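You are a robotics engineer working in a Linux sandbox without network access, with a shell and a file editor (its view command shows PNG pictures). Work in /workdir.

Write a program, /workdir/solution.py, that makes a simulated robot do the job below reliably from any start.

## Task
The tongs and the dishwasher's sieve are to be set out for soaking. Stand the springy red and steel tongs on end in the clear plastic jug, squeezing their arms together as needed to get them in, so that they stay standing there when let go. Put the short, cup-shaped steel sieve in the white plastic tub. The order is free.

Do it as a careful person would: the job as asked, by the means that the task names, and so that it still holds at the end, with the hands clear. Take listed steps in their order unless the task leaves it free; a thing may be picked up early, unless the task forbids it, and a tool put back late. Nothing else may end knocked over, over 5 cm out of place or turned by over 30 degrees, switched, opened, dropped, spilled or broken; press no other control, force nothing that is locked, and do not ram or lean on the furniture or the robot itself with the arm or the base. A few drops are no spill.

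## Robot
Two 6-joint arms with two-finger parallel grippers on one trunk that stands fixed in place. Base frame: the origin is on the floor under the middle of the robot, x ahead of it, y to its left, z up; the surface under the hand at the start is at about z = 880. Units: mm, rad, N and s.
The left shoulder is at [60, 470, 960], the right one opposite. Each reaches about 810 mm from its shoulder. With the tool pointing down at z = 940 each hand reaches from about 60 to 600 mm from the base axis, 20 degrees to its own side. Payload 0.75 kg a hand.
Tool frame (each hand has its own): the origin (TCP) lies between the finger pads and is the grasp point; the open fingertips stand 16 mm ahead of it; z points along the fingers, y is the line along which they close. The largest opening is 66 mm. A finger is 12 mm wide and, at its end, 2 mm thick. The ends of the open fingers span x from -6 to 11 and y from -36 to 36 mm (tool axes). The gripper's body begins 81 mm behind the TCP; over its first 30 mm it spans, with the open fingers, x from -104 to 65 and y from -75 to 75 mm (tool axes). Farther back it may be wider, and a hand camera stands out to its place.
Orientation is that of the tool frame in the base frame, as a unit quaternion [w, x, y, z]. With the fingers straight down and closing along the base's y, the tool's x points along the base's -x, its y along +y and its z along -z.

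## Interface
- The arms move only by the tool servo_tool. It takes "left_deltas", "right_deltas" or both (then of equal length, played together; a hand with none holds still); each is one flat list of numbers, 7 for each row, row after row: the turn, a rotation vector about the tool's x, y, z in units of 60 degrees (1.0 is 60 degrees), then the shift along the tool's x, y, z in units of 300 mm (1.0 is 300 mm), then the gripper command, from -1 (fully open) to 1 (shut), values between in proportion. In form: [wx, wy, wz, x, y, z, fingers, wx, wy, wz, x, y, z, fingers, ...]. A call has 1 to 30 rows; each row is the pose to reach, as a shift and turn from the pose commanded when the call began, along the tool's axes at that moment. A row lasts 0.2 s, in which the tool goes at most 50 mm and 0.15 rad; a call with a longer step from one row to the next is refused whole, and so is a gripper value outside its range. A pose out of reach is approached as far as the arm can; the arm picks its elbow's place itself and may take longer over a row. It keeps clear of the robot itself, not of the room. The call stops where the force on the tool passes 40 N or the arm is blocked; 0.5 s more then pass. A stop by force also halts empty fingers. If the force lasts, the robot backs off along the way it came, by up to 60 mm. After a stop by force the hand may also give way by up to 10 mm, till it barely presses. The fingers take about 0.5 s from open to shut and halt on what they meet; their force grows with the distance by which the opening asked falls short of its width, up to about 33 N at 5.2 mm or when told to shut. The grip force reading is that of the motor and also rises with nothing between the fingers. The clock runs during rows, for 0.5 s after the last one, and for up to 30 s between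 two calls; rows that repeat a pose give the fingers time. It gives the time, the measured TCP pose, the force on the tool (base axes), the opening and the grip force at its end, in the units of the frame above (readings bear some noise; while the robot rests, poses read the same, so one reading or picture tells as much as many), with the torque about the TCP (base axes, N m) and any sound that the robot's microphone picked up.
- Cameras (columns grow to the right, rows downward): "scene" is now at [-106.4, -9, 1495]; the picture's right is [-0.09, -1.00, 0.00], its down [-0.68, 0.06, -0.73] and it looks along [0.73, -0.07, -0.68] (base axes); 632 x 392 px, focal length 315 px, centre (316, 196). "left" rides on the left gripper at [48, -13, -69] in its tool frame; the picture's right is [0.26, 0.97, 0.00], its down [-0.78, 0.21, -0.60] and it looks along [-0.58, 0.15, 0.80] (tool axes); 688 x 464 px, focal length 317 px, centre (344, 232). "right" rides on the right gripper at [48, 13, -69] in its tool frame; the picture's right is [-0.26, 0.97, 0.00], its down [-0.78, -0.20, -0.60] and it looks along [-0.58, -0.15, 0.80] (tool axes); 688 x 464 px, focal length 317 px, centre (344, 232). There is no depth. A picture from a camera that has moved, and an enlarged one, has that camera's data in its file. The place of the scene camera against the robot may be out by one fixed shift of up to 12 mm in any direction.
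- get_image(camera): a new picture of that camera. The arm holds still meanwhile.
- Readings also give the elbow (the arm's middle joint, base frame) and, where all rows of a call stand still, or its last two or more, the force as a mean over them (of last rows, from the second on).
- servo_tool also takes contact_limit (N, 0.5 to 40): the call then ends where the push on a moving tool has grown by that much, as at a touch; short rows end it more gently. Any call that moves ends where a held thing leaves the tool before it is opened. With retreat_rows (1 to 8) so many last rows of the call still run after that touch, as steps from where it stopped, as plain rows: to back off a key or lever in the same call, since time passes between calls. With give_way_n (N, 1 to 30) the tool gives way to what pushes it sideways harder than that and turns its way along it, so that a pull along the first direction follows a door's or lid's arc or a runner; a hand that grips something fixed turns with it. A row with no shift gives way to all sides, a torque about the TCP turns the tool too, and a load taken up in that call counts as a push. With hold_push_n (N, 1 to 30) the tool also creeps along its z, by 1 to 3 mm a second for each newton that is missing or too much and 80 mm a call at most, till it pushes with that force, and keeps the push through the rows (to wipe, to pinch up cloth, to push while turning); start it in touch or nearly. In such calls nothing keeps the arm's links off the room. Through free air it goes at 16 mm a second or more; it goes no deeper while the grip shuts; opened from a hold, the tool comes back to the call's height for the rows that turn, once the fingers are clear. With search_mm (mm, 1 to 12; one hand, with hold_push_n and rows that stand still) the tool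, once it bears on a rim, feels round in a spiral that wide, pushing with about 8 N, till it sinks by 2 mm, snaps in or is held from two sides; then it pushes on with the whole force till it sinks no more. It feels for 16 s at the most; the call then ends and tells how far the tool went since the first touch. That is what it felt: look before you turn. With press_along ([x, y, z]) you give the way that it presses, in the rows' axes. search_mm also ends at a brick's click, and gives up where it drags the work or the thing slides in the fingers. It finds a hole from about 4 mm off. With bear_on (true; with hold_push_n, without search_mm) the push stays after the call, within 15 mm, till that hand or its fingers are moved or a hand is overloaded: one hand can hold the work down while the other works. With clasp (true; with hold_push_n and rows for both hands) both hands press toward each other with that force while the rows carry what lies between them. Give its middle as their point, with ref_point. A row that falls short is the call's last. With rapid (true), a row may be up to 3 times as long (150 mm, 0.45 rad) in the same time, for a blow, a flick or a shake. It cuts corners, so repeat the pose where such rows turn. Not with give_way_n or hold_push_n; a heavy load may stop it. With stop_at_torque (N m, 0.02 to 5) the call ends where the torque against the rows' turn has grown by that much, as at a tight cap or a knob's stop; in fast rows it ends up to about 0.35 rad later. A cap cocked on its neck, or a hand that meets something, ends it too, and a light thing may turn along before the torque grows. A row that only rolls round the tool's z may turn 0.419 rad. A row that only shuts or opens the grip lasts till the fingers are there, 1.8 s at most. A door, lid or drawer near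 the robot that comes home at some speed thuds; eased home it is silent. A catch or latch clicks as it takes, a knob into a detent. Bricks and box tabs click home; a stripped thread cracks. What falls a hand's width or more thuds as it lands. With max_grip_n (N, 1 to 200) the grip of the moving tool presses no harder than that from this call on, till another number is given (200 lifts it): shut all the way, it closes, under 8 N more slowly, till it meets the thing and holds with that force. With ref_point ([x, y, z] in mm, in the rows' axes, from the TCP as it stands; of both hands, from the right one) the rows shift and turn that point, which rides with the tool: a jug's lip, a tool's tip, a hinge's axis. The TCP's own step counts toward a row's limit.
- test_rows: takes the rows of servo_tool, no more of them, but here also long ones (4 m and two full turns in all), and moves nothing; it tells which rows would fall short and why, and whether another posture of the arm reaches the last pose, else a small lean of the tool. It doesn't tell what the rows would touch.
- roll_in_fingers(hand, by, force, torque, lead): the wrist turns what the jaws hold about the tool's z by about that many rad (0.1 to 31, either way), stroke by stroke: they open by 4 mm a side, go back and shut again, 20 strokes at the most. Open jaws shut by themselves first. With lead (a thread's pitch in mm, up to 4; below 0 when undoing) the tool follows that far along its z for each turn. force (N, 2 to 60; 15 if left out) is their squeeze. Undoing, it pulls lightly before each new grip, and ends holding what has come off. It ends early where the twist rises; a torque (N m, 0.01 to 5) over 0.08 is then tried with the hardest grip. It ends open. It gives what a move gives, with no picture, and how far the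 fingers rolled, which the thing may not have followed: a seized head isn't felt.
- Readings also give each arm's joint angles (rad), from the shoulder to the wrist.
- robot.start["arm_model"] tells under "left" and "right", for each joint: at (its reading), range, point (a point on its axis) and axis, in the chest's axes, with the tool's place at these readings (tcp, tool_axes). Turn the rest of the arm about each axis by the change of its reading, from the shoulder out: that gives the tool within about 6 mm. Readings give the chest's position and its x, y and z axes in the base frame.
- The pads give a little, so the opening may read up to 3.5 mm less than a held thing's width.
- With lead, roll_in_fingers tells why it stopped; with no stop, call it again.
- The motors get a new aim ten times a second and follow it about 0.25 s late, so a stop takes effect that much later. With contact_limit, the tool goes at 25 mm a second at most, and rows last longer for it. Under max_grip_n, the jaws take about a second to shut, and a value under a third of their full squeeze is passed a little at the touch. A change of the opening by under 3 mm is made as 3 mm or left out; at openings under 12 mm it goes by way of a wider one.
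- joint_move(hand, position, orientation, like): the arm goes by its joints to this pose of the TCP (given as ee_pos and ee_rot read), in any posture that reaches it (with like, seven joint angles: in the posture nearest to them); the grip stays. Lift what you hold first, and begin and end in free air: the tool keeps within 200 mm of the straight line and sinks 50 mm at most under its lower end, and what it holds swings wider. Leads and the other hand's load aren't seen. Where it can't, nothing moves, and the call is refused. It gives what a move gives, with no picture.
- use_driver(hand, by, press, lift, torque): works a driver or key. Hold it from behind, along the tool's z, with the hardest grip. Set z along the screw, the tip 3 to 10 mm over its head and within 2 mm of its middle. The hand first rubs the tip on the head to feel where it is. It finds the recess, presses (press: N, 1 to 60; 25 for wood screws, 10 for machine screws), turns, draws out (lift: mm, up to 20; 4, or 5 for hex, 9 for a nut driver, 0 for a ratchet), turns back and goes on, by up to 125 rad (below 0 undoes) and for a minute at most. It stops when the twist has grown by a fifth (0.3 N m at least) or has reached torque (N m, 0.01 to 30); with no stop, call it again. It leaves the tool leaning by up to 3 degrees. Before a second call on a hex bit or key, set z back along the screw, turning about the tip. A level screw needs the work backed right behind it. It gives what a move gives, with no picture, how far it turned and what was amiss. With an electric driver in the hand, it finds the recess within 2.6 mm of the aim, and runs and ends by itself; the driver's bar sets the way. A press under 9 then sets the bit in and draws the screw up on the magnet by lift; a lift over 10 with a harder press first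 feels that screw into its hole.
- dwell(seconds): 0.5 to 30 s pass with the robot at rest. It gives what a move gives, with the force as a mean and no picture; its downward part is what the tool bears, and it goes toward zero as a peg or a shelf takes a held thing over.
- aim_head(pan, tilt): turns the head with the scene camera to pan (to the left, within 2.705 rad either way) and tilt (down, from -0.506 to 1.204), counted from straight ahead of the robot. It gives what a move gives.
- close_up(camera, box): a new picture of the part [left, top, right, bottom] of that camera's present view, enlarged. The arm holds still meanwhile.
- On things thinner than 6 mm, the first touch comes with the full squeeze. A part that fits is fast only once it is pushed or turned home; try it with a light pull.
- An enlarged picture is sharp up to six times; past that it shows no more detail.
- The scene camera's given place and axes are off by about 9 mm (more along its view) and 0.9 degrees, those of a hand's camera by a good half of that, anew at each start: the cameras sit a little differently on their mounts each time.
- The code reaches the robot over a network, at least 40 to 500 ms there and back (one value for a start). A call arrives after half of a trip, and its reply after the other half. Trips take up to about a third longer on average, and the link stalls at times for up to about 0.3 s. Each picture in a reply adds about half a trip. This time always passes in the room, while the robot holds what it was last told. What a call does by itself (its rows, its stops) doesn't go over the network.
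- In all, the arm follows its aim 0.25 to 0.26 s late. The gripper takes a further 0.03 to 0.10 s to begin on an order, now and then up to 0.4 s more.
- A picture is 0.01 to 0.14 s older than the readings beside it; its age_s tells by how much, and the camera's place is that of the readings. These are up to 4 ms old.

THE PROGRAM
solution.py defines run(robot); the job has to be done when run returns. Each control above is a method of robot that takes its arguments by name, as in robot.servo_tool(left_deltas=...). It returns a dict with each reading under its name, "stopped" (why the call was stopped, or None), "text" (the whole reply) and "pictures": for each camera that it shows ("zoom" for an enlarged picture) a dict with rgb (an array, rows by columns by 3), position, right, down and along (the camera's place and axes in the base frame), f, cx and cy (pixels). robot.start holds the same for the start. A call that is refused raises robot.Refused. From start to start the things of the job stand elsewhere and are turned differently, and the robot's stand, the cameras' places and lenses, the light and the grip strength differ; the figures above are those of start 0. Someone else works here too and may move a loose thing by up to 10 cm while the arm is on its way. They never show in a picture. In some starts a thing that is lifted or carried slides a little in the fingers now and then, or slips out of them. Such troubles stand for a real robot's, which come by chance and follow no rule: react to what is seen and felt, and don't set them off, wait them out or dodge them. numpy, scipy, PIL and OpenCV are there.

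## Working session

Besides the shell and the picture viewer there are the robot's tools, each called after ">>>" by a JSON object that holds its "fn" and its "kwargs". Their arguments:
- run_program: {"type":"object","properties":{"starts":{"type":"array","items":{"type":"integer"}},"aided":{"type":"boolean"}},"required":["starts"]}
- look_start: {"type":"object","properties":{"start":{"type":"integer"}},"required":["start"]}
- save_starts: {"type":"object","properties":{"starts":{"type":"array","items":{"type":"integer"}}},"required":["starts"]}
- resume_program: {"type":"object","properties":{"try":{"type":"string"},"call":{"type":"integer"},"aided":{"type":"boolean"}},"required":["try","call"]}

Start 0 reads:
time: 0.0
left_ee_pos: [269.1, 230.7, 1196.0]
left_ee_rot: [-0.002, 0.0, 1.0, 0.003]
left_force: [-0.2, -0.3, -0.7]
left_ft_torque: [-0.02, 0.01, 0.0]
left_width: 65.9
left_grip_force: 0.1
left_joint angles: [0.853, -0.028, 0.0, 1.134, 0.0, 2.044, 0.852]
left_elbow: [94.2, 431.1, 1262.1]
right_ee_pos: [300.6, -469.8, 1158.1]
right_ee_rot: [-0.003, 0.001, 1.0, 0.001]
right_force: [-0.8, 0.7, -0.1]
right_ft_torque: [0.03, 0.07, 0.01]
right_width: 65.9
right_grip_force: 0.0
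right_joint angles: [0.0, -0.335, 0.0, 1.583, 0.002, 1.901, 0.0]
right_elbow: [17.0, -470.0, 1263.1]
chest position: [0.2, -0.0, 960.0]
chest axes: [[1.0, 0.0, 0.0], [0.0, 1.0, 0.0], [0.0, 0.0, 1.0]]
head pan, tilt: [-0.089, 0.75]
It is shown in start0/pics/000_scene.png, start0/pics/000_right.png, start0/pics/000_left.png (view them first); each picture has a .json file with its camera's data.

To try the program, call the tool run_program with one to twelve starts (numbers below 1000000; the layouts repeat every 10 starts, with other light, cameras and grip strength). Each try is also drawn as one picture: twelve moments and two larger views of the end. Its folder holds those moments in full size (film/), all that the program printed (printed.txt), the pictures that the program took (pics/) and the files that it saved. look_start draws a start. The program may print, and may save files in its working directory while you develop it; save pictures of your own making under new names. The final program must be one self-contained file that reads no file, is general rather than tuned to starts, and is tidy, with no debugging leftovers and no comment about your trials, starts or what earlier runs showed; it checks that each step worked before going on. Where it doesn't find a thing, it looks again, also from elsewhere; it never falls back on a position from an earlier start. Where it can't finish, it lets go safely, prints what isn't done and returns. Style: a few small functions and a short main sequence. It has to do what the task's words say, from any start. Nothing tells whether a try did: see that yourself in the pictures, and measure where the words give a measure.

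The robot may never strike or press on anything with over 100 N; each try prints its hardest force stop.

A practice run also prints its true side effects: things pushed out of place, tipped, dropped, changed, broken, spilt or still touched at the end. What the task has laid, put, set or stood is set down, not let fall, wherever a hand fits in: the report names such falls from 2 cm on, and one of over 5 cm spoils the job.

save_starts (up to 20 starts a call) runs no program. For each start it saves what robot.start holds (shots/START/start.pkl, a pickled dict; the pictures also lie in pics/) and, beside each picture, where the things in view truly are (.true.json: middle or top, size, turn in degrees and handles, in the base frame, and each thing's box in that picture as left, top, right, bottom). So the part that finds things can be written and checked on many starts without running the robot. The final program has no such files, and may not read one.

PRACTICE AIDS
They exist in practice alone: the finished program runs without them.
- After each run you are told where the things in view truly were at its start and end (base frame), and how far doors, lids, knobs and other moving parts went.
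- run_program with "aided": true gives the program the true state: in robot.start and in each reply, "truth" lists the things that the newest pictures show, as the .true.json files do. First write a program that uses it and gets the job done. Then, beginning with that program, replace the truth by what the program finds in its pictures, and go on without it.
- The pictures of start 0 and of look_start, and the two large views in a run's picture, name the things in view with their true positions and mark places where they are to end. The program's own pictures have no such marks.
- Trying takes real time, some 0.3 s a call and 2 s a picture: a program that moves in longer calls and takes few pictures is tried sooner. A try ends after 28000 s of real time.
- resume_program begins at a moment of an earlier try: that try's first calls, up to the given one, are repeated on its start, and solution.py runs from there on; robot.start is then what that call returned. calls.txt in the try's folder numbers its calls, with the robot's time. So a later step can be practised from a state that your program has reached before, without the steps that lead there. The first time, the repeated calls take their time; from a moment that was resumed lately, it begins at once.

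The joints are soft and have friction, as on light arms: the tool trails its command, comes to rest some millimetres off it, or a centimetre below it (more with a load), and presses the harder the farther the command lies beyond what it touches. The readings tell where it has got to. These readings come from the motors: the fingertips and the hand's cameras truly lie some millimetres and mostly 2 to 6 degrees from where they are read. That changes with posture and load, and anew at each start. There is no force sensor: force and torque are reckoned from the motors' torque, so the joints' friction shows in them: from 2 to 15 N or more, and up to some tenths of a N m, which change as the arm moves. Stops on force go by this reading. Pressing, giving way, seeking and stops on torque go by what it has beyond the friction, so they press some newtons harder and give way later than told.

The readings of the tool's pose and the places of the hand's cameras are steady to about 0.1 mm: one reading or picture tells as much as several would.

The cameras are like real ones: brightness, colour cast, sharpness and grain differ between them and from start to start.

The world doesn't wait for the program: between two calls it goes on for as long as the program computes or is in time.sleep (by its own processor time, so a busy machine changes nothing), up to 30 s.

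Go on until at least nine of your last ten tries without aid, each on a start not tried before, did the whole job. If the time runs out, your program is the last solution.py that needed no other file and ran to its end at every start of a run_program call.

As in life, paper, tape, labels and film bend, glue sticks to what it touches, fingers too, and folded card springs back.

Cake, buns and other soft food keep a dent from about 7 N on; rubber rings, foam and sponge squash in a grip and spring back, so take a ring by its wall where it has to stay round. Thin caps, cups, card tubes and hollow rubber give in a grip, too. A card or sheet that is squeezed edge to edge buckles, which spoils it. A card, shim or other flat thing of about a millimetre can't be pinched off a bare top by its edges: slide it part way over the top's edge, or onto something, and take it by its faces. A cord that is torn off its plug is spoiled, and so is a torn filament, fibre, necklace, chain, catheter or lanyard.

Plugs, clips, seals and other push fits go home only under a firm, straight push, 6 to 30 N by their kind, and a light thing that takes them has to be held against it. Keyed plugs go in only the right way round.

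```bash
cd /workdir; ls -laR . | head -50; for f in start0/pics/*.json; do echo $f; cat $f; echo; done; nproc; free -g; python3 -V; pip list 2>/dev/null
```

```text
.:
total 16
drwxr-xr-x  4 agent agent 4096 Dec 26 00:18 .
drwxr-xr-x 22 root  root  4096 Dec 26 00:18 ..
drwxr-xr-x  2 agent agent 4096 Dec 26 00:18 pics
drwxr-xr-x  3 agent agent 4096 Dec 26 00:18 start0

./pics:
total 8
drwxr-xr-x 2 agent agent 4096 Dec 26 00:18 .
drwxr-xr-x 4 agent agent 4096 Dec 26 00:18 ..

./start0:
total 12
drwxr-xr-x 3 agent agent 4096 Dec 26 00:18 .
drwxr-xr-x 4 agent agent 4096 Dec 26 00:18 ..
drwxr-xr-x 2 agent agent 4096 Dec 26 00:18 pics

./start0/pics:
total 1324
drwxr-xr-x 2 agent agent   4096 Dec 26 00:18 .
drwxr-xr-x 3 agent agent   4096 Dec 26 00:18 ..
-rw-r--r-- 1 agent agent    195 Jan  1  1970 000_left.json
-rw-r--r-- 1 agent agent 520939 Jan  1  1970 000_left.png
-rw-r--r-- 1 agent agent    195 Jan  1  1970 000_right.json
-rw-r--r-- 1 agent agent 409300 Jan  1  1970 000_right.png
-rw-r--r-- 1 agent agent    196 Jan  1  1970 000_scene.json
-rw-r--r-- 1 agent agent 398971 Jan  1  1970 000_scene.png
start0/pics/000_left.json
{"position": [221.9, 217.7, 1264.5], "right": [-0.2558, 0.9667, 0.0072], "down": [0.7779, 0.2015, 0.5953], "along": [0.574, 0.1579, -0.8035], "f": 316.9, "cx": 344.0, "cy": 232.0, "age_s": 0.023}
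start0/pics/000_right.json
{"position": [253.5, -456.6, 1227.5], "right": [0.257, 0.9664, 0.0001], "down": [0.7783, -0.207, 0.5927], "along": [0.5728, -0.1523, -0.8054], "f": 316.9, "cx": 344.0, "cy": 232.0, "age_s": 0.02}
start0/pics/000_scene.json
{"position": [-106.4, -9.0, 1495.0], "right": [-0.0896, -0.996, 0.0], "down": [-0.6792, 0.0611, -0.7314], "along": [0.7285, -0.0655, -0.6819], "f": 315.0, "cx": 316.0, "cy": 196.0, "age_s": 0.023}
2
               total        used        free      shared  buff/cache   available
Mem:               3           0           3           0           0           3
Swap:              0           0           0
Python 3.13.15
```

View /workdir/start0/pics/000_scene.png

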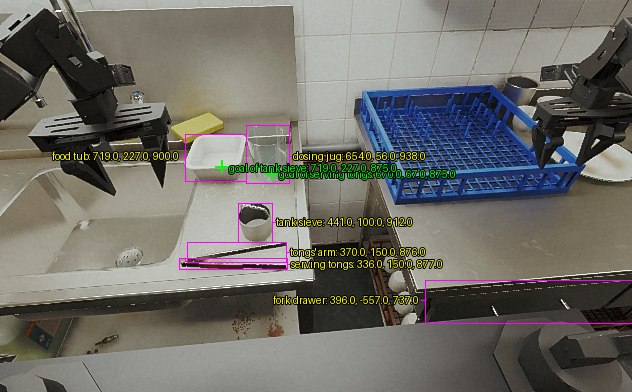

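View /workdir/start0/pics/000_right.png

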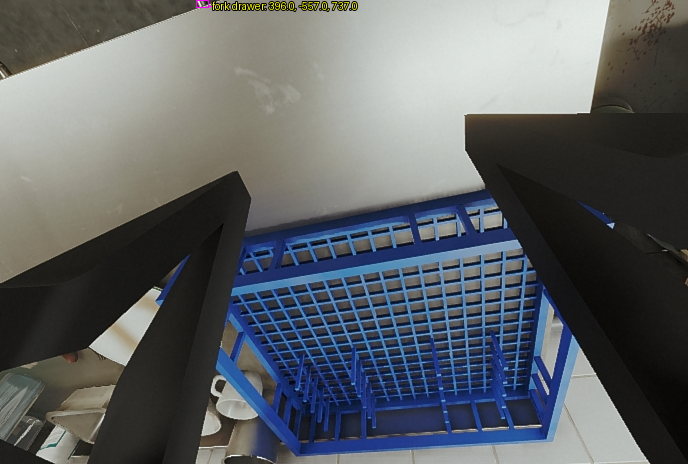

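View /workdir/start0/pics/000_left.png

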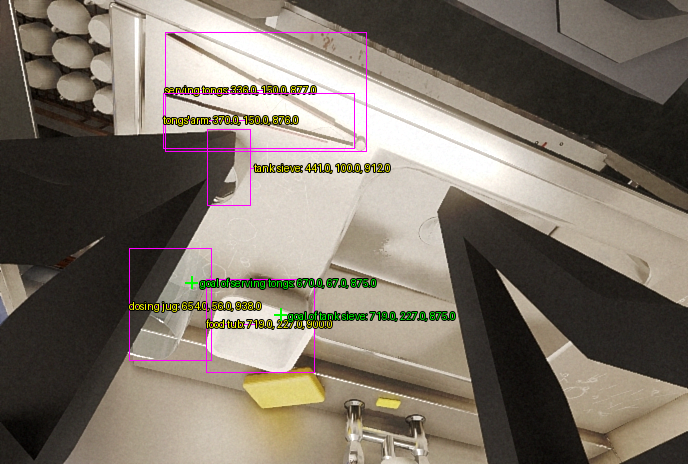

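>>> {"fn": "save_starts", "kwargs": {"starts": [0,1,2,3,4,5,6,7,8,9,10,11,12,13,14,15,16,17,18,19]}}

```text
shots/0: start.pkl, pics/000_scene.true.json, pics/000_right.true.json, pics/000_left.true.json
shots/1: start.pkl, pics/000_scene.true.json, pics/000_right.true.json, pics/000_left.true.json
shots/2: start.pkl, pics/000_scene.true.json, pics/000_right.true.json, pics/000_left.true.json
shots/3: start.pkl, pics/000_scene.true.json, pics/000_right.true.json, pics/000_left.true.json
shots/4: start.pkl, pics/000_scene.true.json, pics/000_right.true.json, pics/000_left.true.json
shots/5: start.pkl, pics/000_scene.true.json, pics/000_right.true.json, pics/000_left.true.json
shots/6: start.pkl, pics/000_scene.true.json, pics/000_right.true.json, pics/000_left.true.json
shots/7: start.pkl, pics/000_scene.true.json, pics/000_right.true.json, pics/000_left.true.json
shots/8: start.pkl, pics/000_scene.true.json, pics/000_right.true.json, pics/000_left.true.json
shots/9: start.pkl, pics/000_scene.true.json, pics/000_right.true.json, pics/000_left.true.json
shots/10: start.pkl, pics/000_scene.true.json, pics/000_right.true.json, pics/000_left.true.json
shots/11: start.pkl, pics/000_scene.true.json, pics/000_right.true.json, pics/000_left.true.json
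shots/12: start.pkl, pics/000_scene.true.json, pics/000_right.true.json, pics/000_left.true.json
shots/13: start.pkl, pics/000_scene.true.json, pics/000_right.true.json, pics/000_left.true.json
shots/14: start.pkl, pics/000_scene.true.json, pics/000_right.true.json, pics/000_left.true.json
shots/15: start.pkl, pics/000_scene.true.json, pics/000_right.true.json, pics/000_left.true.json
shots/16: start.pkl, pics/000_scene.true.json, pics/000_right.true.json, pics/000_left.true.json
shots/17: start.pkl, pics/000_scene.true.json, pics/000_right.true.json, pics/000_left.true.json
shots/18: start.pkl, pics/000_scene.true.json, pics/000_right.true.json, pics/000_left.true.json
shots/19: start.pkl, pics/000_scene.true.json, pics/000_right.true.json, pics/000_left.true.json
```

```bash
cd /workdir; ls -R shots/0; cat shots/0/pics/000_scene.true.json; echo; python3 -c "
import pickle
d=pickle.load(open('shots/0/start.pkl','rb'))
for k,v in d.items():
    if k=='pictures':
        for c,p in v.items(): print(c,{a:(b if a!='rgb' else b.shape) for a,b in p.items()})
    else: print(k,repr(v))
"; python3 -c "import cv2,scipy,numpy;print(cv2.__version__,scipy.__version__,numpy.__version__)"; python3 -c "import matplotlib"; python3 -c "import torch"; python3 -c "import sklearn"; which gcc g++ cc
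```

```text
shots/0:
pics
start.pkl

shots/0/pics:
000_left.json
000_left.png
000_left.true.json
000_right.json
000_right.png
000_right.true.json
000_scene.json
000_scene.png
000_scene.true.json
{"time_s": 0.0, "things": [{"name": "serving tongs", "centre": [336.0, 150.0, 877.0], "size": [245.0, 43.0, 18.0], "yaw": -90.0, "tilt": 1, "foot_top_z": [867.0, 887.0], "box": [179, 258, 287, 269]}, {"name": "dosing jug", "centre": [654.0, 56.0, 938.0], "size": [148.0, 110.0, 140.0], "yaw": -144.0, "tilt": 0, "foot_top_z": [868.0, 1008.0], "box": [246, 125, 289, 183]}, {"name": "tank sieve", "centre": [441.0, 100.0, 912.0], "size": [83.0, 80.0, 89.0], "yaw": 70.0, "tilt": 0, "foot_top_z": [868.0, 957.0], "handles": [[441.0, 100.0, 953.0]], "box": [238, 203, 272, 242]}, {"name": "food tub", "centre": [719.0, 227.0, 900.0], "size": [156.0, 142.0, 65.0], "yaw": 177.0, "tilt": 0, "foot_top_z": [868.0, 933.0], "box": [185, 134, 246, 181]}, {"name": "tongs' arm", "centre": [370.0, 150.0, 876.0], "moves": "turns", "axis": [-0.01, 0.0, -1.0], "pivot": [350.0, 265.0, 876.0], "now": -0.0, "shut_open": [0.0, 15.0], "box": [187, 242, 286, 262]}, {"name": "fork drawer", "centre": [396.0, -557.0, 737.0], "handles": [[197.0, -557.0, 758.0]], "moves": "slides", "axis": [-1.0, 0.0, 0.0], "now": 0.0, "shut_open": [0.0, 368.0], "box": [425, 280, 632, 323]}]}
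stopped None
text 'time: 0.0\nleft_ee_pos: [269.1, 230.7, 1196.0]\nleft_ee_rot: [-0.002, 0.0, 1.0, 0.003]\nleft_force: [-0.2, -0.3, -0.7]\nleft_ft_torque: [-0.02, 0.01, 0.0]\nleft_width: 65.9\nleft_grip_force: 0.1\nleft_joint angles: [0.853, -0.028, 0.0, 1.134, 0.0, 2.044, 0.852]\nleft_elbow: [94.2, 431.1, 1262.1]\nright_ee_pos: [300.6, -469.8, 1158.1]\nright_ee_rot: [-0.003, 0.001, 1.0, 0.001]\nright_force: [-0.8, 0.7, -0.1]\nright_ft_torque: [0.03, 0.07, 0.01]\nright_width: 65.9\nright_grip_force: 0.0\nright_joint angles: [0.0, -0.335, 0.0, 1.583, 0.002, 1.901, 0.0]\nright_elbow: [17.0, -470.0, 1263.1]\nchest position: [0.2, -0.0, 960.0]\nchest axes: [[1.0, 0.0, 0.0], [0.0, 1.0, 0.0], [0.0, 0.0, 1.0]]\nhead pan, tilt: [-0.089, 0.75]'
time 0.0
left_ee_pos [269.1, 230.7, 1196.0]
left_ee_rot [-0.002, 0.0, 1.0, 0.003]
left_force [-0.2, -0.3, -0.7]
left_ft_torque [-0.02, 0.01, 0.0]
left_width 65.9
left_grip_force 0.1
left_joint angles [0.853, -0.028, 0.0, 1.134, 0.0, 2.044, 0.852]
left_elbow [94.2, 431.1, 1262.1]
right_ee_pos [300.6, -469.8, 1158.1]
right_ee_rot [-0.003, 0.001, 1.0, 0.001]
right_force [-0.8, 0.7, -0.1]
right_ft_torque [0.03, 0.07, 0.01]
right_width 65.9
right_grip_force 0.0
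right_joint angles [0.0, -0.335, 0.0, 1.583, 0.002, 1.901, 0.0]
right_elbow [17.0, -470.0, 1263.1]
chest position [0.2, -0.0, 960.0]
chest axes [[1.0, 0.0, 0.0], [0.0, 1.0, 0.0], [0.0, 0.0, 1.0]]
head pan, tilt [-0.089, 0.75]
scene {'position': array([-106.4,   -9. , 1495. ]), 'right': array([-0.0896, -0.996 ,  0.    ]), 'down': array([-0.6792,  0.0611, -0.7314]), 'along': array([ 0.7285, -0.0655, -0.6819]), 'f': 315.0, 'cx': 316.0, 'cy': 196.0, 'age_s': 0.023, 'rgb': (392, 632, 3)}
right {'position': array([ 253.5, -456.6, 1227.5]), 'right': array([2.570e-01, 9.664e-01, 1.000e-04]), 'down': array([ 0.7783, -0.207 ,  0.5927]), 'along': array([ 0.5728, -0.1523, -0.8054]), 'f': 316.9, 'cx': 344.0, 'cy': 232.0, 'age_s': 0.02, 'rgb': (464, 688, 3)}
left {'position': array([ 221.9,  217.7, 1264.5]), 'right': array([-0.2558,  0.9667,  0.0072]), 'down': array([0.7779, 0.2015, 0.5953]), 'along': array([ 0.574 ,  0.1579, -0.8035]), 'f': 316.9, 'cx': 344.0, 'cy': 232.0, 'age_s': 0.023, 'rgb': (464, 688, 3)}
arm_model {'left': {'at': [0.85259, -0.02723, 0.0, 1.13411, -0.00017, 2.04361, 0.85137], 'range': [[-3.05433, 3.05433], [-1.81514, 1.22173], [0.0, 0.0], [0.03491, 3.10669], [-3.05433, 3.05433], [-1.8326, 2.19911], [-3.05433, 3.05433]], 'point': [[60.0, 470.0, -48.0], [60.0, 470.0, 0.0], [60.0, 470.0, 0.0], [93.8, 431.3, 301.5], [211.5, 296.6, 391.0], [270.4, 229.3, 435.7], [269.8, 230.0, 331.0]], 'axis': [[0.0, 0.0, -1.0], [0.753, 0.658, 0.0], [0.0, 0.0, 0.0], [0.753, 0.658, 0.0], [-0.5885, 0.6734, -0.4473], [0.7529, 0.6581, 0.0002], [0.0057, -0.0069, 1.0]], 'slides': [False, False, False, False, False, False, False], 'tcp': [269.3, 230.6, 236.0], 'tool_axes': [[-1.0, 0.0004, 0.005], [0.0004, 1.0, 0.0069], [-0.0049, 0.0069, -1.0]]}, 'right': {'at': [0.0, -0.33563, 0.0, 1.58354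, 0.00175, 1.90031, 0.00087], 'range': [[-3.05433, 3.05433], [-1.81514, 1.22173], [0.0, 0.0], [0.03491, 3.10669], [-3.05433, 3.05433], [-1.8326, 2.19911], [-3.05433, 3.05433]], 'point': [[60.0, -470.0, -48.1], [60.0, -470.0, 0.0], [60.0, -470.0, 0.0], [17.4, -470.0, 302.9], [207.1, -470.0, 366.3], [301.9, -470.0, 398.0], [301.2, -469.8, 293.3]], 'axis': [[0.0, 0.0, 1.0], [0.0, 1.0, 0.0], [0.0, 0.0, 0.0], [0.0, 1.0, 0.0], [0.9484, 0.0, 0.3172], [-0.0005, 1.0, 0.0016], [-0.0068, 0.0016, -1.0]], 'slides': [False, False, False, False, False, False, False], 'tcp': [300.6, -469.7, 198.3], 'tool_axes': [[-1.0, 0.0011, 0.006], [0.0011, 1.0, 0.0016], [-0.006, 0.0016, -1.0]]}}
4.12.0 1.16.1 2.3.5Traceback (most recent call last):
  File "<string>", line 1, in <module>
    import matplotlib
ModuleNotFoundError: No module named 'matplotlib'
Traceback (most recent call last):
  File "<string>", line 1, in <module>
    import torch
ModuleNotFoundError: No module named 'torch'
Traceback (most recent call last):
  File "<string>", line 1, in <module>
    import sklearn
ModuleNotFoundError: No module named 'sklearn'
which: no gcc in (/usr/local/sbin:/usr/local/bin:/usr/sbin:/usr/bin:/sbin:/bin)
which: no g++ in (/usr/local/sbin:/usr/local/bin:/usr/sbin:/usr/bin:/sbin:/bin)
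which: no cc in (/usr/local/sbin:/usr/local/bin:/usr/sbin:/usr/bin:/sbin:/bin)
```

```bash
cd /workdir; mkdir -p dev; python3 -c "
import pickle,json,numpy as np,cv2
ims=[]
for s in range(20):
    d=pickle.load(open(f'shots/{s}/start.pkl','rb'))
    print('==',s,d['left_ee_pos'],d['right_ee_pos'],d['head pan, tilt'],d['pictures']['scene']['f'],d['pictures']['left']['f'])
    seen={}
    for c in ['scene','left','right']:
        for t in json.load(open(f'shots/{s}/pics/000_{c}.true.json'))['things']:
            seen.setdefault(t['name'],t)
    for n,t in seen.items():
        if n=='fork drawer': continue
        print('   ',n,{k:v for k,v in t.items() if k not in('name','box','moves','handles','tilt')})
    ims.append(d['pictures']['scene']['rgb'])
for k in range(2):
    a=ims[k*10:k*10+10]+[ims[0]*0]*2
    m=np.vstack([np.hstack(a[i*3:i*3+3]) for i in range(4)])
    cv2.imwrite(f'dev/m{k}.png',m[...,::-1])
"
```

```text
== 0 [269.1, 230.7, 1196.0] [300.6, -469.8, 1158.1] [-0.089, 0.75] 315.0 316.9
    serving tongs {'centre': [336.0, 150.0, 877.0], 'size': [245.0, 43.0, 18.0], 'yaw': -90.0, 'foot_top_z': [867.0, 887.0]}
    dosing jug {'centre': [654.0, 56.0, 938.0], 'size': [148.0, 110.0, 140.0], 'yaw': -144.0, 'foot_top_z': [868.0, 1008.0]}
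    tank sieve {'centre': [441.0, 100.0, 912.0], 'size': [83.0, 80.0, 89.0], 'yaw': 70.0, 'foot_top_z': [868.0, 957.0]}
    food tub {'centre': [719.0, 227.0, 900.0], 'size': [156.0, 142.0, 65.0], 'yaw': 177.0, 'foot_top_z': [868.0, 933.0]}
    tongs' arm {'centre': [370.0, 150.0, 876.0], 'axis': [-0.01, 0.0, -1.0], 'pivot': [350.0, 265.0, 876.0], 'now': -0.0, 'shut_open': [0.0, 15.0]}
== 1 [296.2, 195.1, 1195.2] [300.6, -470.3, 1158.7] [0.272, 0.77] 317.7 316.9
    serving tongs {'centre': [377.0, 37.0, 877.0], 'size': [245.0, 43.0, 18.0], 'yaw': -95.0, 'foot_top_z': [867.0, 887.0]}
    dosing jug {'centre': [543.0, -50.0, 938.0], 'size': [148.0, 110.0, 140.0], 'yaw': -176.0, 'foot_top_z': [868.0, 1008.0]}
    tank sieve {'centre': [500.0, 91.0, 912.0], 'size': [83.0, 80.0, 89.0], 'yaw': -107.0, 'foot_top_z': [868.0, 957.0]}
    food tub {'centre': [704.0, 128.0, 900.0], 'size': [156.0, 142.0, 65.0], 'yaw': 8.0, 'foot_top_z': [868.0, 933.0]}
    tongs' arm {'centre': [411.0, 35.0, 876.0], 'axis': [-0.01, 0.0, -1.0], 'pivot': [401.0, 150.0, 876.0], 'now': -0.0, 'shut_open': [0.0, 15.0]}
== 2 [265.9, 234.3, 1195.5] [300.6, -470.1, 1158.4] [0.34, 0.654] 284.4 316.9
    serving tongs {'centre': [339.0, 171.0, 877.0], 'size': [245.0, 43.0, 18.0], 'yaw': -91.0, 'foot_top_z': [867.0, 887.0]}
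    dosing jug {'centre': [503.0, 65.0, 938.0], 'size': [148.0, 110.0, 140.0], 'yaw': 65.0, 'foot_top_z': [868.0, 1008.0]}
    tank sieve {'centre': [513.0, 223.0, 912.0], 'size': [83.0, 80.0, 89.0], 'yaw': -2.0, 'foot_top_z': [868.0, 957.0]}
    food tub {'centre': [713.0, 181.0, 900.0], 'size': [156.0, 142.0, 65.0], 'yaw': -1.0, 'foot_top_z': [868.0, 933.0]}
    tongs' arm {'centre': [373.0, 171.0, 876.0], 'axis': [-0.01, 0.0, -1.0], 'pivot': [354.0, 286.0, 876.0], 'now': -0.0, 'shut_open': [0.0, 15.0]}
== 3 [262.4, 124.2, 1194.5] [300.6, -470.1, 1157.7] [0.333, 0.887] 282.5 316.9
    serving tongs {'centre': [336.0, 50.0, 877.0], 'size': [245.0, 43.0, 18.0], 'yaw': -90.0, 'foot_top_z': [867.0, 887.0]}
    dosing jug {'centre': [592.0, -48.0, 938.0], 'size': [148.0, 110.0, 140.0], 'yaw': 12.0, 'foot_top_z': [868.0, 1008.0]}
    tank sieve {'centre': [431.0, 55.0, 912.0], 'size': [83.0, 80.0, 89.0], 'yaw': -88.0, 'foot_top_z': [868.0, 957.0]}
    food tub {'centre': [705.0, 110.0, 900.0], 'size': [156.0, 142.0, 65.0], 'yaw': -2.0, 'foot_top_z': [868.0, 933.0]}
    tongs' arm {'centre': [370.0, 50.0, 876.0], 'axis': [-0.01, 0.0, -1.0], 'pivot': [350.0, 165.0, 876.0], 'now': -0.0, 'shut_open': [0.0, 15.0]}
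== 4 [279.7, 217.7, 1195.7] [300.4, -470.2, 1158.3] [-0.014, 0.799] 256.8 316.9
    serving tongs {'centre': [336.0, 100.0, 877.0], 'size': [245.0, 43.0, 18.0], 'yaw': -90.0, 'foot_top_z': [867.0, 887.0]}
    dosing jug {'centre': [451.0, 48.0, 938.0], 'size': [148.0, 110.0, 140.0], 'yaw': 174.0, 'foot_top_z': [868.0, 1008.0]}
    tank sieve {'centre': [477.0, 196.0, 912.0], 'size': [83.0, 80.0, 89.0], 'yaw': -89.0, 'foot_top_z': [868.0, 957.0]}
    food tub {'centre': [648.0, 115.0, 900.0], 'size': [156.0, 142.0, 65.0], 'yaw': 114.0, 'foot_top_z': [868.0, 933.0]}
    tongs' arm {'centre': [370.0, 100.0, 876.0], 'axis': [-0.01, 0.0, -1.0], 'pivot': [350.0, 215.0, 876.0], 'now': -0.0, 'shut_open': [0.0, 15.0]}
== 5 [307.3, 283.9, 1195.6] [300.3, -470.3, 1158.4] [0.272, 0.815] 291.5 316.9
    serving tongs {'centre': [336.0, 150.0, 877.0], 'size': [245.0, 43.0, 18.0], 'yaw': -90.0, 'foot_top_z': [867.0, 887.0]}
    dosing jug {'centre': [462.0, 79.0, 938.0], 'size': [148.0, 110.0, 140.0], 'yaw': 94.0, 'foot_top_z': [868.0, 1008.0]}
    tank sieve {'centre': [512.0, 243.0, 912.0], 'size': [83.0, 80.0, 89.0], 'yaw': -32.0, 'foot_top_z': [868.0, 957.0]}
    food tub {'centre': [713.0, 138.0, 900.0], 'size': [156.0, 142.0, 65.0], 'yaw': 78.0, 'foot_top_z': [868.0, 933.0]}
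    tongs' arm {'centre': [370.0, 150.0, 876.0], 'axis': [-0.01, 0.0, -1.0], 'pivot': [350.0, 265.0, 876.0], 'now': -0.0, 'shut_open': [0.0, 15.0]}
== 6 [300.4, 469.7, 1157.9] [300.7, -469.9, 1158.5] [-0.045, 0.838] 256.2 316.9
    serving tongs {'centre': [336.0, 50.0, 877.0], 'size': [245.0, 43.0, 18.0], 'yaw': -90.0, 'foot_top_z': [867.0, 887.0]}
    dosing jug {'centre': [560.0, -54.0, 938.0], 'size': [148.0, 110.0, 140.0], 'yaw': -90.0, 'foot_top_z': [868.0, 1008.0]}
    tank sieve {'centre': [427.0, 21.0, 912.0], 'size': [83.0, 80.0, 89.0], 'yaw': 53.0, 'foot_top_z': [868.0, 957.0]}
    food tub {'centre': [667.0, 119.0, 900.0], 'size': [156.0, 142.0, 65.0], 'yaw': -13.0, 'foot_top_z': [868.0, 933.0]}
    swivel spout {'centre': [746.0, 480.0, 1167.0], 'axis': [0.0, 0.0, 1.0], 'pivot': [912.0, 464.0, 1133.0], 'now': 0.0, 'shut_open': [-50.0, 4.0]}
    spray gun trigger {'centre': [745.0, 427.0, 1181.0], 'axis': [1.0, 0.0, 0.0], 'pivot': [745.0, 415.0, 1118.0], 'now': -0.0, 'shut_open': [0.0, 7.0]}
== 7 [288.4, 206.7, 1195.1] [300.5, -470.2, 1158.8] [0.22, 0.648] 253.1 316.9
    serving tongs {'centre': [404.0, 198.0, 877.0], 'size': [245.0, 43.0, 18.0], 'yaw': -92.0, 'foot_top_z': [867.0, 886.0]}
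    dosing jug {'centre': [539.0, 58.0, 938.0], 'size': [148.0, 110.0, 140.0], 'yaw': 170.0, 'foot_top_z': [868.0, 1008.0]}
    tank sieve {'centre': [511.0, 215.0, 912.0], 'size': [83.0, 80.0, 89.0], 'yaw': 64.0, 'foot_top_z': [868.0, 957.0]}
    food tub {'centre': [719.0, 186.0, 900.0], 'size': [156.0, 142.0, 65.0], 'yaw': 178.0, 'foot_top_z': [868.0, 933.0]}
    tongs' arm {'centre': [438.0, 198.0, 876.0], 'axis': [-0.01, 0.0, -1.0], 'pivot': [423.0, 313.0, 876.0], 'now': -0.0, 'shut_open': [0.0, 15.0]}
== 8 [258.4, 132.8, 1194.0] [300.5, -469.8, 1158.4] [0.194, 0.866] 247.2 316.9
    serving tongs {'centre': [336.0, 50.0, 877.0], 'size': [245.0, 43.0, 18.0], 'yaw': -90.0, 'foot_top_z': [867.0, 887.0]}
    dosing jug {'centre': [650.0, -43.0, 938.0], 'size': [148.0, 110.0, 140.0], 'yaw': 32.0, 'foot_top_z': [868.0, 1008.0]}
    tank sieve {'centre': [448.0, 42.0, 912.0], 'size': [83.0, 80.0, 89.0], 'yaw': 177.0, 'foot_top_z': [868.0, 957.0]}
    food tub {'centre': [719.0, 134.0, 900.0], 'size': [156.0, 142.0, 65.0], 'yaw': 0.0, 'foot_top_z': [868.0, 933.0]}
    tongs' arm {'centre': [370.0, 50.0, 876.0], 'axis': [-0.01, 0.0, -1.0], 'pivot': [350.0, 165.0, 876.0], 'now': -0.0, 'shut_open': [0.0, 15.0]}
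== 9 [291.9, 201.4, 1194.8] [300.3, -469.7, 1158.3] [0.274, 0.59] 247.9 316.9
    serving tongs {'centre': [336.0, 150.0, 877.0], 'size': [245.0, 43.0, 18.0], 'yaw': -90.0, 'foot_top_z': [867.0, 887.0]}
    dosing jug {'centre': [522.0, 51.0, 938.0], 'size': [148.0, 110.0, 140.0], 'yaw': -100.0, 'foot_top_z': [868.0, 1008.0]}
    tank sieve {'centre': [419.0, 207.0, 912.0], 'size': [83.0, 80.0, 89.0], 'yaw': 92.0, 'foot_top_z': [868.0, 957.0]}
    food tub {'centre': [730.0, 173.0, 900.0], 'size': [156.0, 142.0, 65.0], 'yaw': -87.0, 'foot_top_z': [868.0, 933.0]}
    tongs' arm {'centre': [370.0, 150.0, 876.0], 'axis': [-0.01, 0.0, -1.0], 'pivot': [350.0, 265.0, 876.0], 'now': -0.0, 'shut_open': [0.0, 15.0]}
== 10 [284.6, 211.4, 1195.6] [300.6, -469.9, 1158.3] [0.021, 0.618] 279.0 316.9
    serving tongs {'centre': [336.0, 150.0, 877.0], 'size': [245.0, 43.0, 18.0], 'yaw': -90.0, 'foot_top_z': [867.0, 887.0]}
    dosing jug {'centre': [654.0, 56.0, 938.0], 'size': [148.0, 110.0, 140.0], 'yaw': -144.0, 'foot_top_z': [868.0, 1008.0]}
    tank sieve {'centre': [441.0, 100.0, 912.0], 'size': [83.0, 80.0, 89.0], 'yaw': 70.0, 'foot_top_z': [868.0, 957.0]}
    food tub {'centre': [719.0, 227.0, 900.0], 'size': [156.0, 142.0, 65.0], 'yaw': 177.0, 'foot_top_z': [868.0, 933.0]}
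    tongs' arm {'centre': [370.0, 150.0, 876.0], 'axis': [-0.01, 0.0, -1.0], 'pivot': [350.0, 265.0, 876.0], 'now': -0.0, 'shut_open': [0.0, 15.0]}
== 11 [264.0, 121.1, 1194.2] [300.6, -470.7, 1158.7] [-0.209, 0.82] 261.6 316.9
    serving tongs {'centre': [377.0, 37.0, 877.0], 'size': [245.0, 43.0, 18.0], 'yaw': -95.0, 'foot_top_z': [867.0, 887.0]}
    dosing jug {'centre': [543.0, -50.0, 938.0], 'size': [148.0, 110.0, 140.0], 'yaw': -176.0, 'foot_top_z': [868.0, 1008.0]}
    tank sieve {'centre': [500.0, 91.0, 912.0], 'size': [83.0, 80.0, 89.0], 'yaw': -107.0, 'foot_top_z': [868.0, 957.0]}
    food tub {'centre': [704.0, 128.0, 900.0], 'size': [156.0, 142.0, 65.0], 'yaw': 8.0, 'foot_top_z': [868.0, 933.0]}
    tongs' arm {'centre': [411.0, 35.0, 876.0], 'axis': [-0.01, 0.0, -1.0], 'pivot': [401.0, 150.0, 876.0], 'now': -0.0, 'shut_open': [0.0, 15.0]}
== 12 [270.9, 228.1, 1195.5] [300.7, -469.9, 1158.7] [0.25, 0.867] 259.1 316.9
    serving tongs {'centre': [339.0, 171.0, 877.0], 'size': [245.0, 43.0, 18.0], 'yaw': -91.0, 'foot_top_z': [867.0, 887.0]}
    dosing jug {'centre': [503.0, 65.0, 938.0], 'size': [148.0, 110.0, 140.0], 'yaw': 65.0, 'foot_top_z': [868.0, 1008.0]}
    tank sieve {'centre': [513.0, 223.0, 912.0], 'size': [83.0, 80.0, 89.0], 'yaw': -2.0, 'foot_top_z': [868.0, 957.0]}
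    food tub {'centre': [713.0, 181.0, 900.0], 'size': [156.0, 142.0, 65.0], 'yaw': -1.0, 'foot_top_z': [868.0, 933.0]}
    tongs' arm {'centre': [373.0, 171.0, 876.0], 'axis': [-0.01, 0.0, -1.0], 'pivot': [354.0, 286.0, 876.0], 'now': -0.0, 'shut_open': [0.0, 15.0]}
== 13 [298.6, 191.5, 1195.0] [300.7, -470.2, 1157.9] [0.314, 0.675] 257.0 316.9
    serving tongs {'centre': [336.0, 50.0, 877.0], 'size': [245.0, 43.0, 18.0], 'yaw': -90.0, 'foot_top_z': [867.0, 887.0]}
    dosing jug {'centre': [592.0, -48.0, 938.0], 'size': [148.0, 110.0, 140.0], 'yaw': 12.0, 'foot_top_z': [868.0, 1008.0]}
    tank sieve {'centre': [431.0, 55.0, 912.0], 'size': [83.0, 80.0, 89.0], 'yaw': -88.0, 'foot_top_z': [868.0, 957.0]}
    food tub {'centre': [705.0, 110.0, 900.0], 'size': [156.0, 142.0, 65.0], 'yaw': -2.0, 'foot_top_z': [868.0, 933.0]}
    tongs' arm {'centre': [370.0, 50.0, 876.0], 'axis': [-0.01, 0.0, -1.0], 'pivot': [350.0, 165.0, 876.0], 'now': -0.0, 'shut_open': [0.0, 15.0]}
== 14 [280.7, 215.6, 1195.9] [300.4, -470.2, 1158.2] [0.068, 0.857] 307.9 316.9
    serving tongs {'centre': [336.0, 100.0, 877.0], 'size': [245.0, 43.0, 18.0], 'yaw': -90.0, 'foot_top_z': [867.0, 887.0]}
    dosing jug {'centre': [451.0, 48.0, 938.0], 'size': [148.0, 110.0, 140.0], 'yaw': 174.0, 'foot_top_z': [868.0, 1008.0]}
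    tank sieve {'centre': [477.0, 196.0, 912.0], 'size': [83.0, 80.0, 89.0], 'yaw': -89.0, 'foot_top_z': [868.0, 957.0]}
    food tub {'centre': [648.0, 115.0, 900.0], 'size': [156.0, 142.0, 65.0], 'yaw': 114.0, 'foot_top_z': [868.0, 933.0]}
    tongs' arm {'centre': [370.0, 100.0, 876.0], 'axis': [-0.01, 0.0, -1.0], 'pivot': [350.0, 215.0, 876.0], 'now': -0.0, 'shut_open': [0.0, 15.0]}
== 15 [272.7, 225.9, 1195.3] [300.4, -470.4, 1158.5] [0.4, 0.689] 305.4 316.9
    serving tongs {'centre': [336.0, 150.0, 877.0], 'size': [245.0, 43.0, 18.0], 'yaw': -90.0, 'foot_top_z': [867.0, 887.0]}
    dosing jug {'centre': [462.0, 79.0, 938.0], 'size': [148.0, 110.0, 140.0], 'yaw': 94.0, 'foot_top_z': [868.0, 1008.0]}
    tank sieve {'centre': [512.0, 243.0, 912.0], 'size': [83.0, 80.0, 89.0], 'yaw': -32.0, 'foot_top_z': [868.0, 957.0]}
    food tub {'centre': [713.0, 138.0, 900.0], 'size': [156.0, 142.0, 65.0], 'yaw': 78.0, 'foot_top_z': [868.0, 933.0]}
    tongs' arm {'centre': [370.0, 150.0, 876.0], 'axis': [-0.01, 0.0, -1.0], 'pivot': [350.0, 265.0, 876.0], 'now': -0.0, 'shut_open': [0.0, 15.0]}
== 16 [254.7, 139.6, 1195.5] [300.6, -469.8, 1158.4] [-0.187, 0.904] 238.0 316.9
    serving tongs {'centre': [336.0, 50.0, 877.0], 'size': [245.0, 43.0, 18.0], 'yaw': -90.0, 'foot_top_z': [867.0, 887.0]}
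    dosing jug {'centre': [560.0, -54.0, 938.0], 'size': [148.0, 110.0, 140.0], 'yaw': -90.0, 'foot_top_z': [868.0, 1008.0]}
    tank sieve {'centre': [427.0, 21.0, 912.0], 'size': [83.0, 80.0, 89.0], 'yaw': 53.0, 'foot_top_z': [868.0, 957.0]}
    food tub {'centre': [667.0, 119.0, 900.0], 'size': [156.0, 142.0, 65.0], 'yaw': -13.0, 'foot_top_z': [868.0, 933.0]}
    tongs' arm {'centre': [370.0, 50.0, 876.0], 'axis': [-0.01, 0.0, -1.0], 'pivot': [350.0, 165.0, 876.0], 'now': -0.0, 'shut_open': [0.0, 15.0]}
== 17 [263.7, 237.6, 1195.5] [300.3, -470.1, 1159.0] [0.089, 0.756] 317.4 316.9
    serving tongs {'centre': [404.0, 198.0, 877.0], 'size': [245.0, 43.0, 18.0], 'yaw': -92.0, 'foot_top_z': [867.0, 886.0]}
    dosing jug {'centre': [539.0, 58.0, 938.0], 'size': [148.0, 110.0, 140.0], 'yaw': 170.0, 'foot_top_z': [868.0, 1008.0]}
    tank sieve {'centre': [511.0, 215.0, 912.0], 'size': [83.0, 80.0, 89.0], 'yaw': 64.0, 'foot_top_z': [868.0, 957.0]}
    food tub {'centre': [719.0, 186.0, 900.0], 'size': [156.0, 142.0, 65.0], 'yaw': 178.0, 'foot_top_z': [868.0, 933.0]}
    tongs' arm {'centre': [438.0, 198.0, 876.0], 'axis': [-0.01, 0.0, -1.0], 'pivot': [423.0, 313.0, 876.0], 'now': -0.0, 'shut_open': [0.0, 15.0]}
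== 18 [258.7, 132.2, 1194.1] [300.5, -469.7, 1158.3] [0.115, 0.754] 239.8 316.9
    serving tongs {'centre': [336.0, 50.0, 877.0], 'size': [245.0, 43.0, 18.0], 'yaw': -90.0, 'foot_top_z': [867.0, 887.0]}
    dosing jug {'centre': [650.0, -43.0, 938.0], 'size': [148.0, 110.0, 140.0], 'yaw': 32.0, 'foot_top_z': [868.0, 1008.0]}
    tank sieve {'centre': [448.0, 42.0, 912.0], 'size': [83.0, 80.0, 89.0], 'yaw': 177.0, 'foot_top_z': [868.0, 957.0]}
    food tub {'centre': [719.0, 134.0, 900.0], 'size': [156.0, 142.0, 65.0], 'yaw': 0.0, 'foot_top_z': [868.0, 933.0]}
    tongs' arm {'centre': [370.0, 50.0, 876.0], 'axis': [-0.01, 0.0, -1.0], 'pivot': [350.0, 165.0, 876.0], 'now': -0.0, 'shut_open': [0.0, 15.0]}
== 19 [281.3, 215.5, 1195.0] [300.1, -469.7, 1158.4] [0.143, 0.785] 251.2 316.9
    serving tongs {'centre': [336.0, 150.0, 877.0], 'size': [245.0, 43.0, 18.0], 'yaw': -90.0, 'foot_top_z': [867.0, 887.0]}
    dosing jug {'centre': [522.0, 51.0, 938.0], 'size': [148.0, 110.0, 140.0], 'yaw': -100.0, 'foot_top_z': [868.0, 1008.0]}
    tank sieve {'centre': [419.0, 207.0, 912.0], 'size': [83.0, 80.0, 89.0], 'yaw': 92.0, 'foot_top_z': [868.0, 957.0]}
    food tub {'centre': [730.0, 173.0, 900.0], 'size': [156.0, 142.0, 65.0], 'yaw': -87.0, 'foot_top_z': [868.0, 933.0]}
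    tongs' arm {'centre': [370.0, 150.0, 876.0], 'axis': [-0.01, 0.0, -1.0], 'pivot': [350.0, 265.0, 876.0], 'now': -0.0, 'shut_open': [0.0, 15.0]}
```

View /workdir/dev/m0.png

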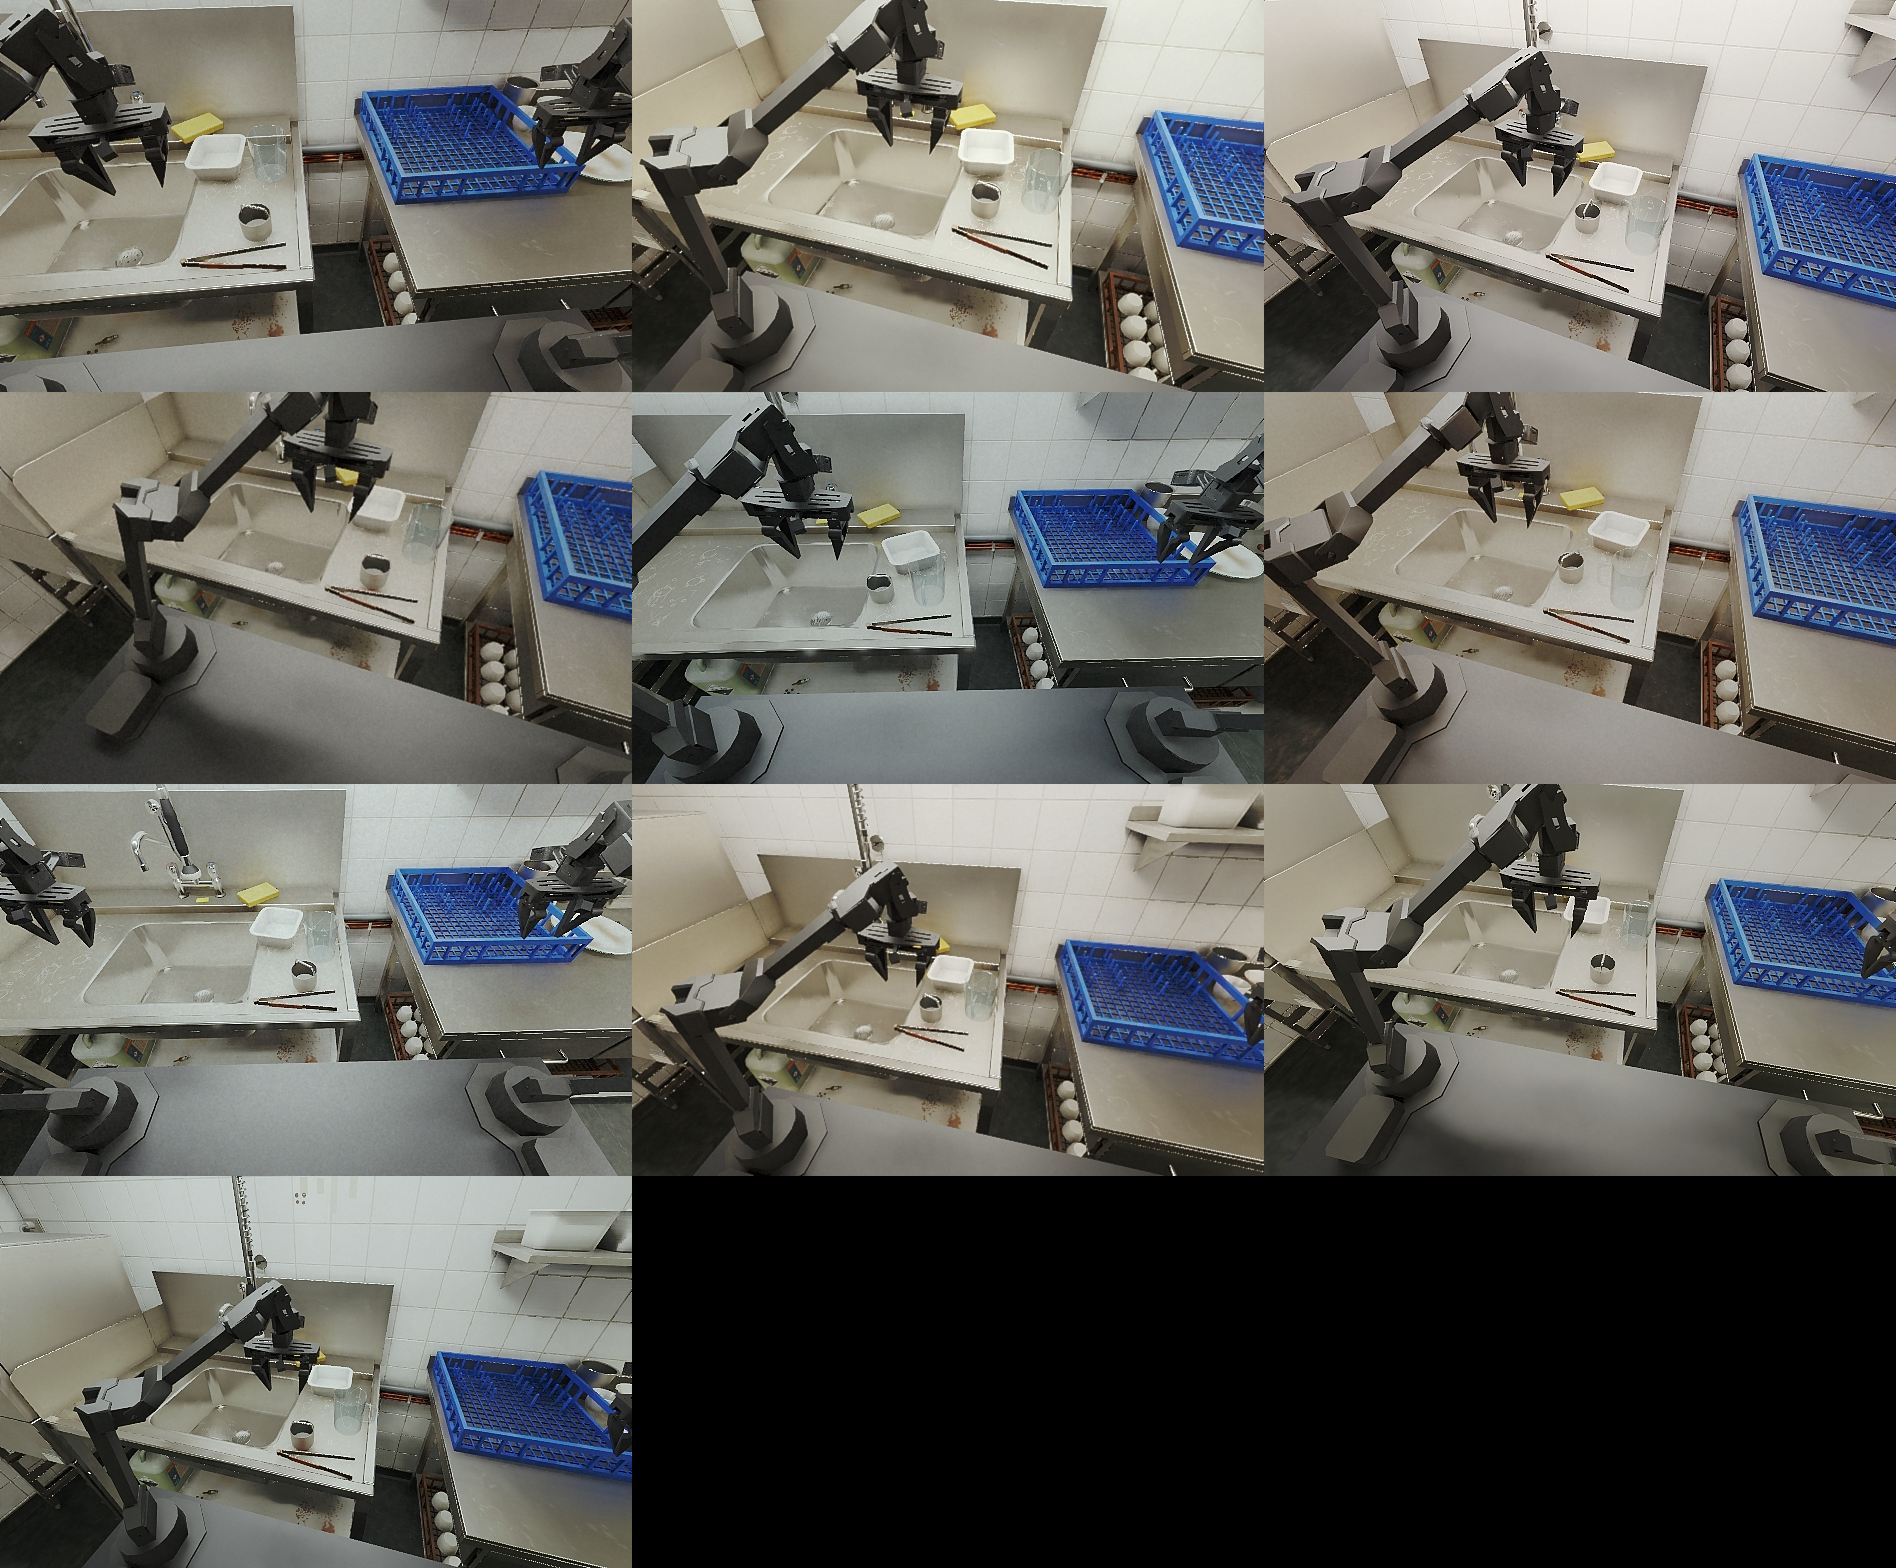

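```bash
cd /workdir; cat > solution.py <<'EOF'
import numpy as np, pickle
from scipy.spatial.transform import Rotation as Rot
def pose(r):
    q=r['left_ee_rot']; return np.array(r['left_ee_pos']), Rot.from_quat([q[1],q[2],q[3],q[0]]).as_matrix()
def run(robot):
    log=[]
    r=robot.start
    T={t['name']:t for t in r['truth']} if isinstance(r['truth'],list) else r['truth']
    print(type(r['truth']), r['truth'])
    for n in ['serving tongs','dosing jug','tank sieve','food tub']:
        b=T[n]['box']; cx,cy=(b[0]+b[2])/2,(b[1]+b[3])/2
        w=60 if n=='serving tongs' else 53
        z=robot.close_up(camera='scene',box=[cx-w,cy-w*.62,cx+w,cy+w*.62])
        print(z['text'], list(z['pictures']), z['pictures']['zoom']['rgb'].shape, {k:v for k,v in z['pictures']['zoom'].items() if k!='rgb'})
    p,R=pose(r)
    def go(p2,R2,g=-1):
        nonlocal p,R
        d=R.T@(p2-p); w=Rot.from_matrix(R.T@R2).as_rotvec()
        n=int(max(np.linalg.norm(d)/30,np.linalg.norm(w)/.12))+1
        rows=[]
        for i in range(1,n+1): rows+=list(w*i/n/(np.pi/3))+list(d*i/n/300)+[g]
        r=robot.servo_tool(left_deltas=rows)
        p,R=p2,R2
        pm,Rm=pose(r)
        print('cmd',p2,'err',pm-p2,np.degrees(Rot.from_matrix(Rm@R2.T).as_rotvec()),list(r['pictures']),r['time'])
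        print(r['text'])
        return r
    def tool(az,tilt,roll=0):
        return (Rot.from_euler('z',az,degrees=True)*Rot.from_euler('y',180-tilt,degrees=True)*Rot.from_euler('z',roll,degrees=True)).as_matrix()
    go(np.array([400,200,1100.]),tool(-40,0))
    robot.get_image(camera='left')
    go(np.array([400,150,1020.]),tool(-40,0))
    robot.get_image(camera='left')
    go(np.array([340,200,960.]),tool(-90,0))
    robot.get_image(camera='left')
    go(np.array([340,200,1100.]),tool(-40,0))
    go(np.array([600,150,1100.]),tool(-30,45))
    robot.get_image(camera='left')
    go(np.array([600,150,1150.]),tool(-30,45,170))
    robot.get_image(camera='left')
    go(np.array([600,150,1150.]),tool(-30,45,170),1)
    go(np.array([600,150,1150.]),tool(-30,45,170),1)
    robot.get_image(camera='left')
    robot.get_image(camera='scene')
EOF
```

```text
(no output)
```

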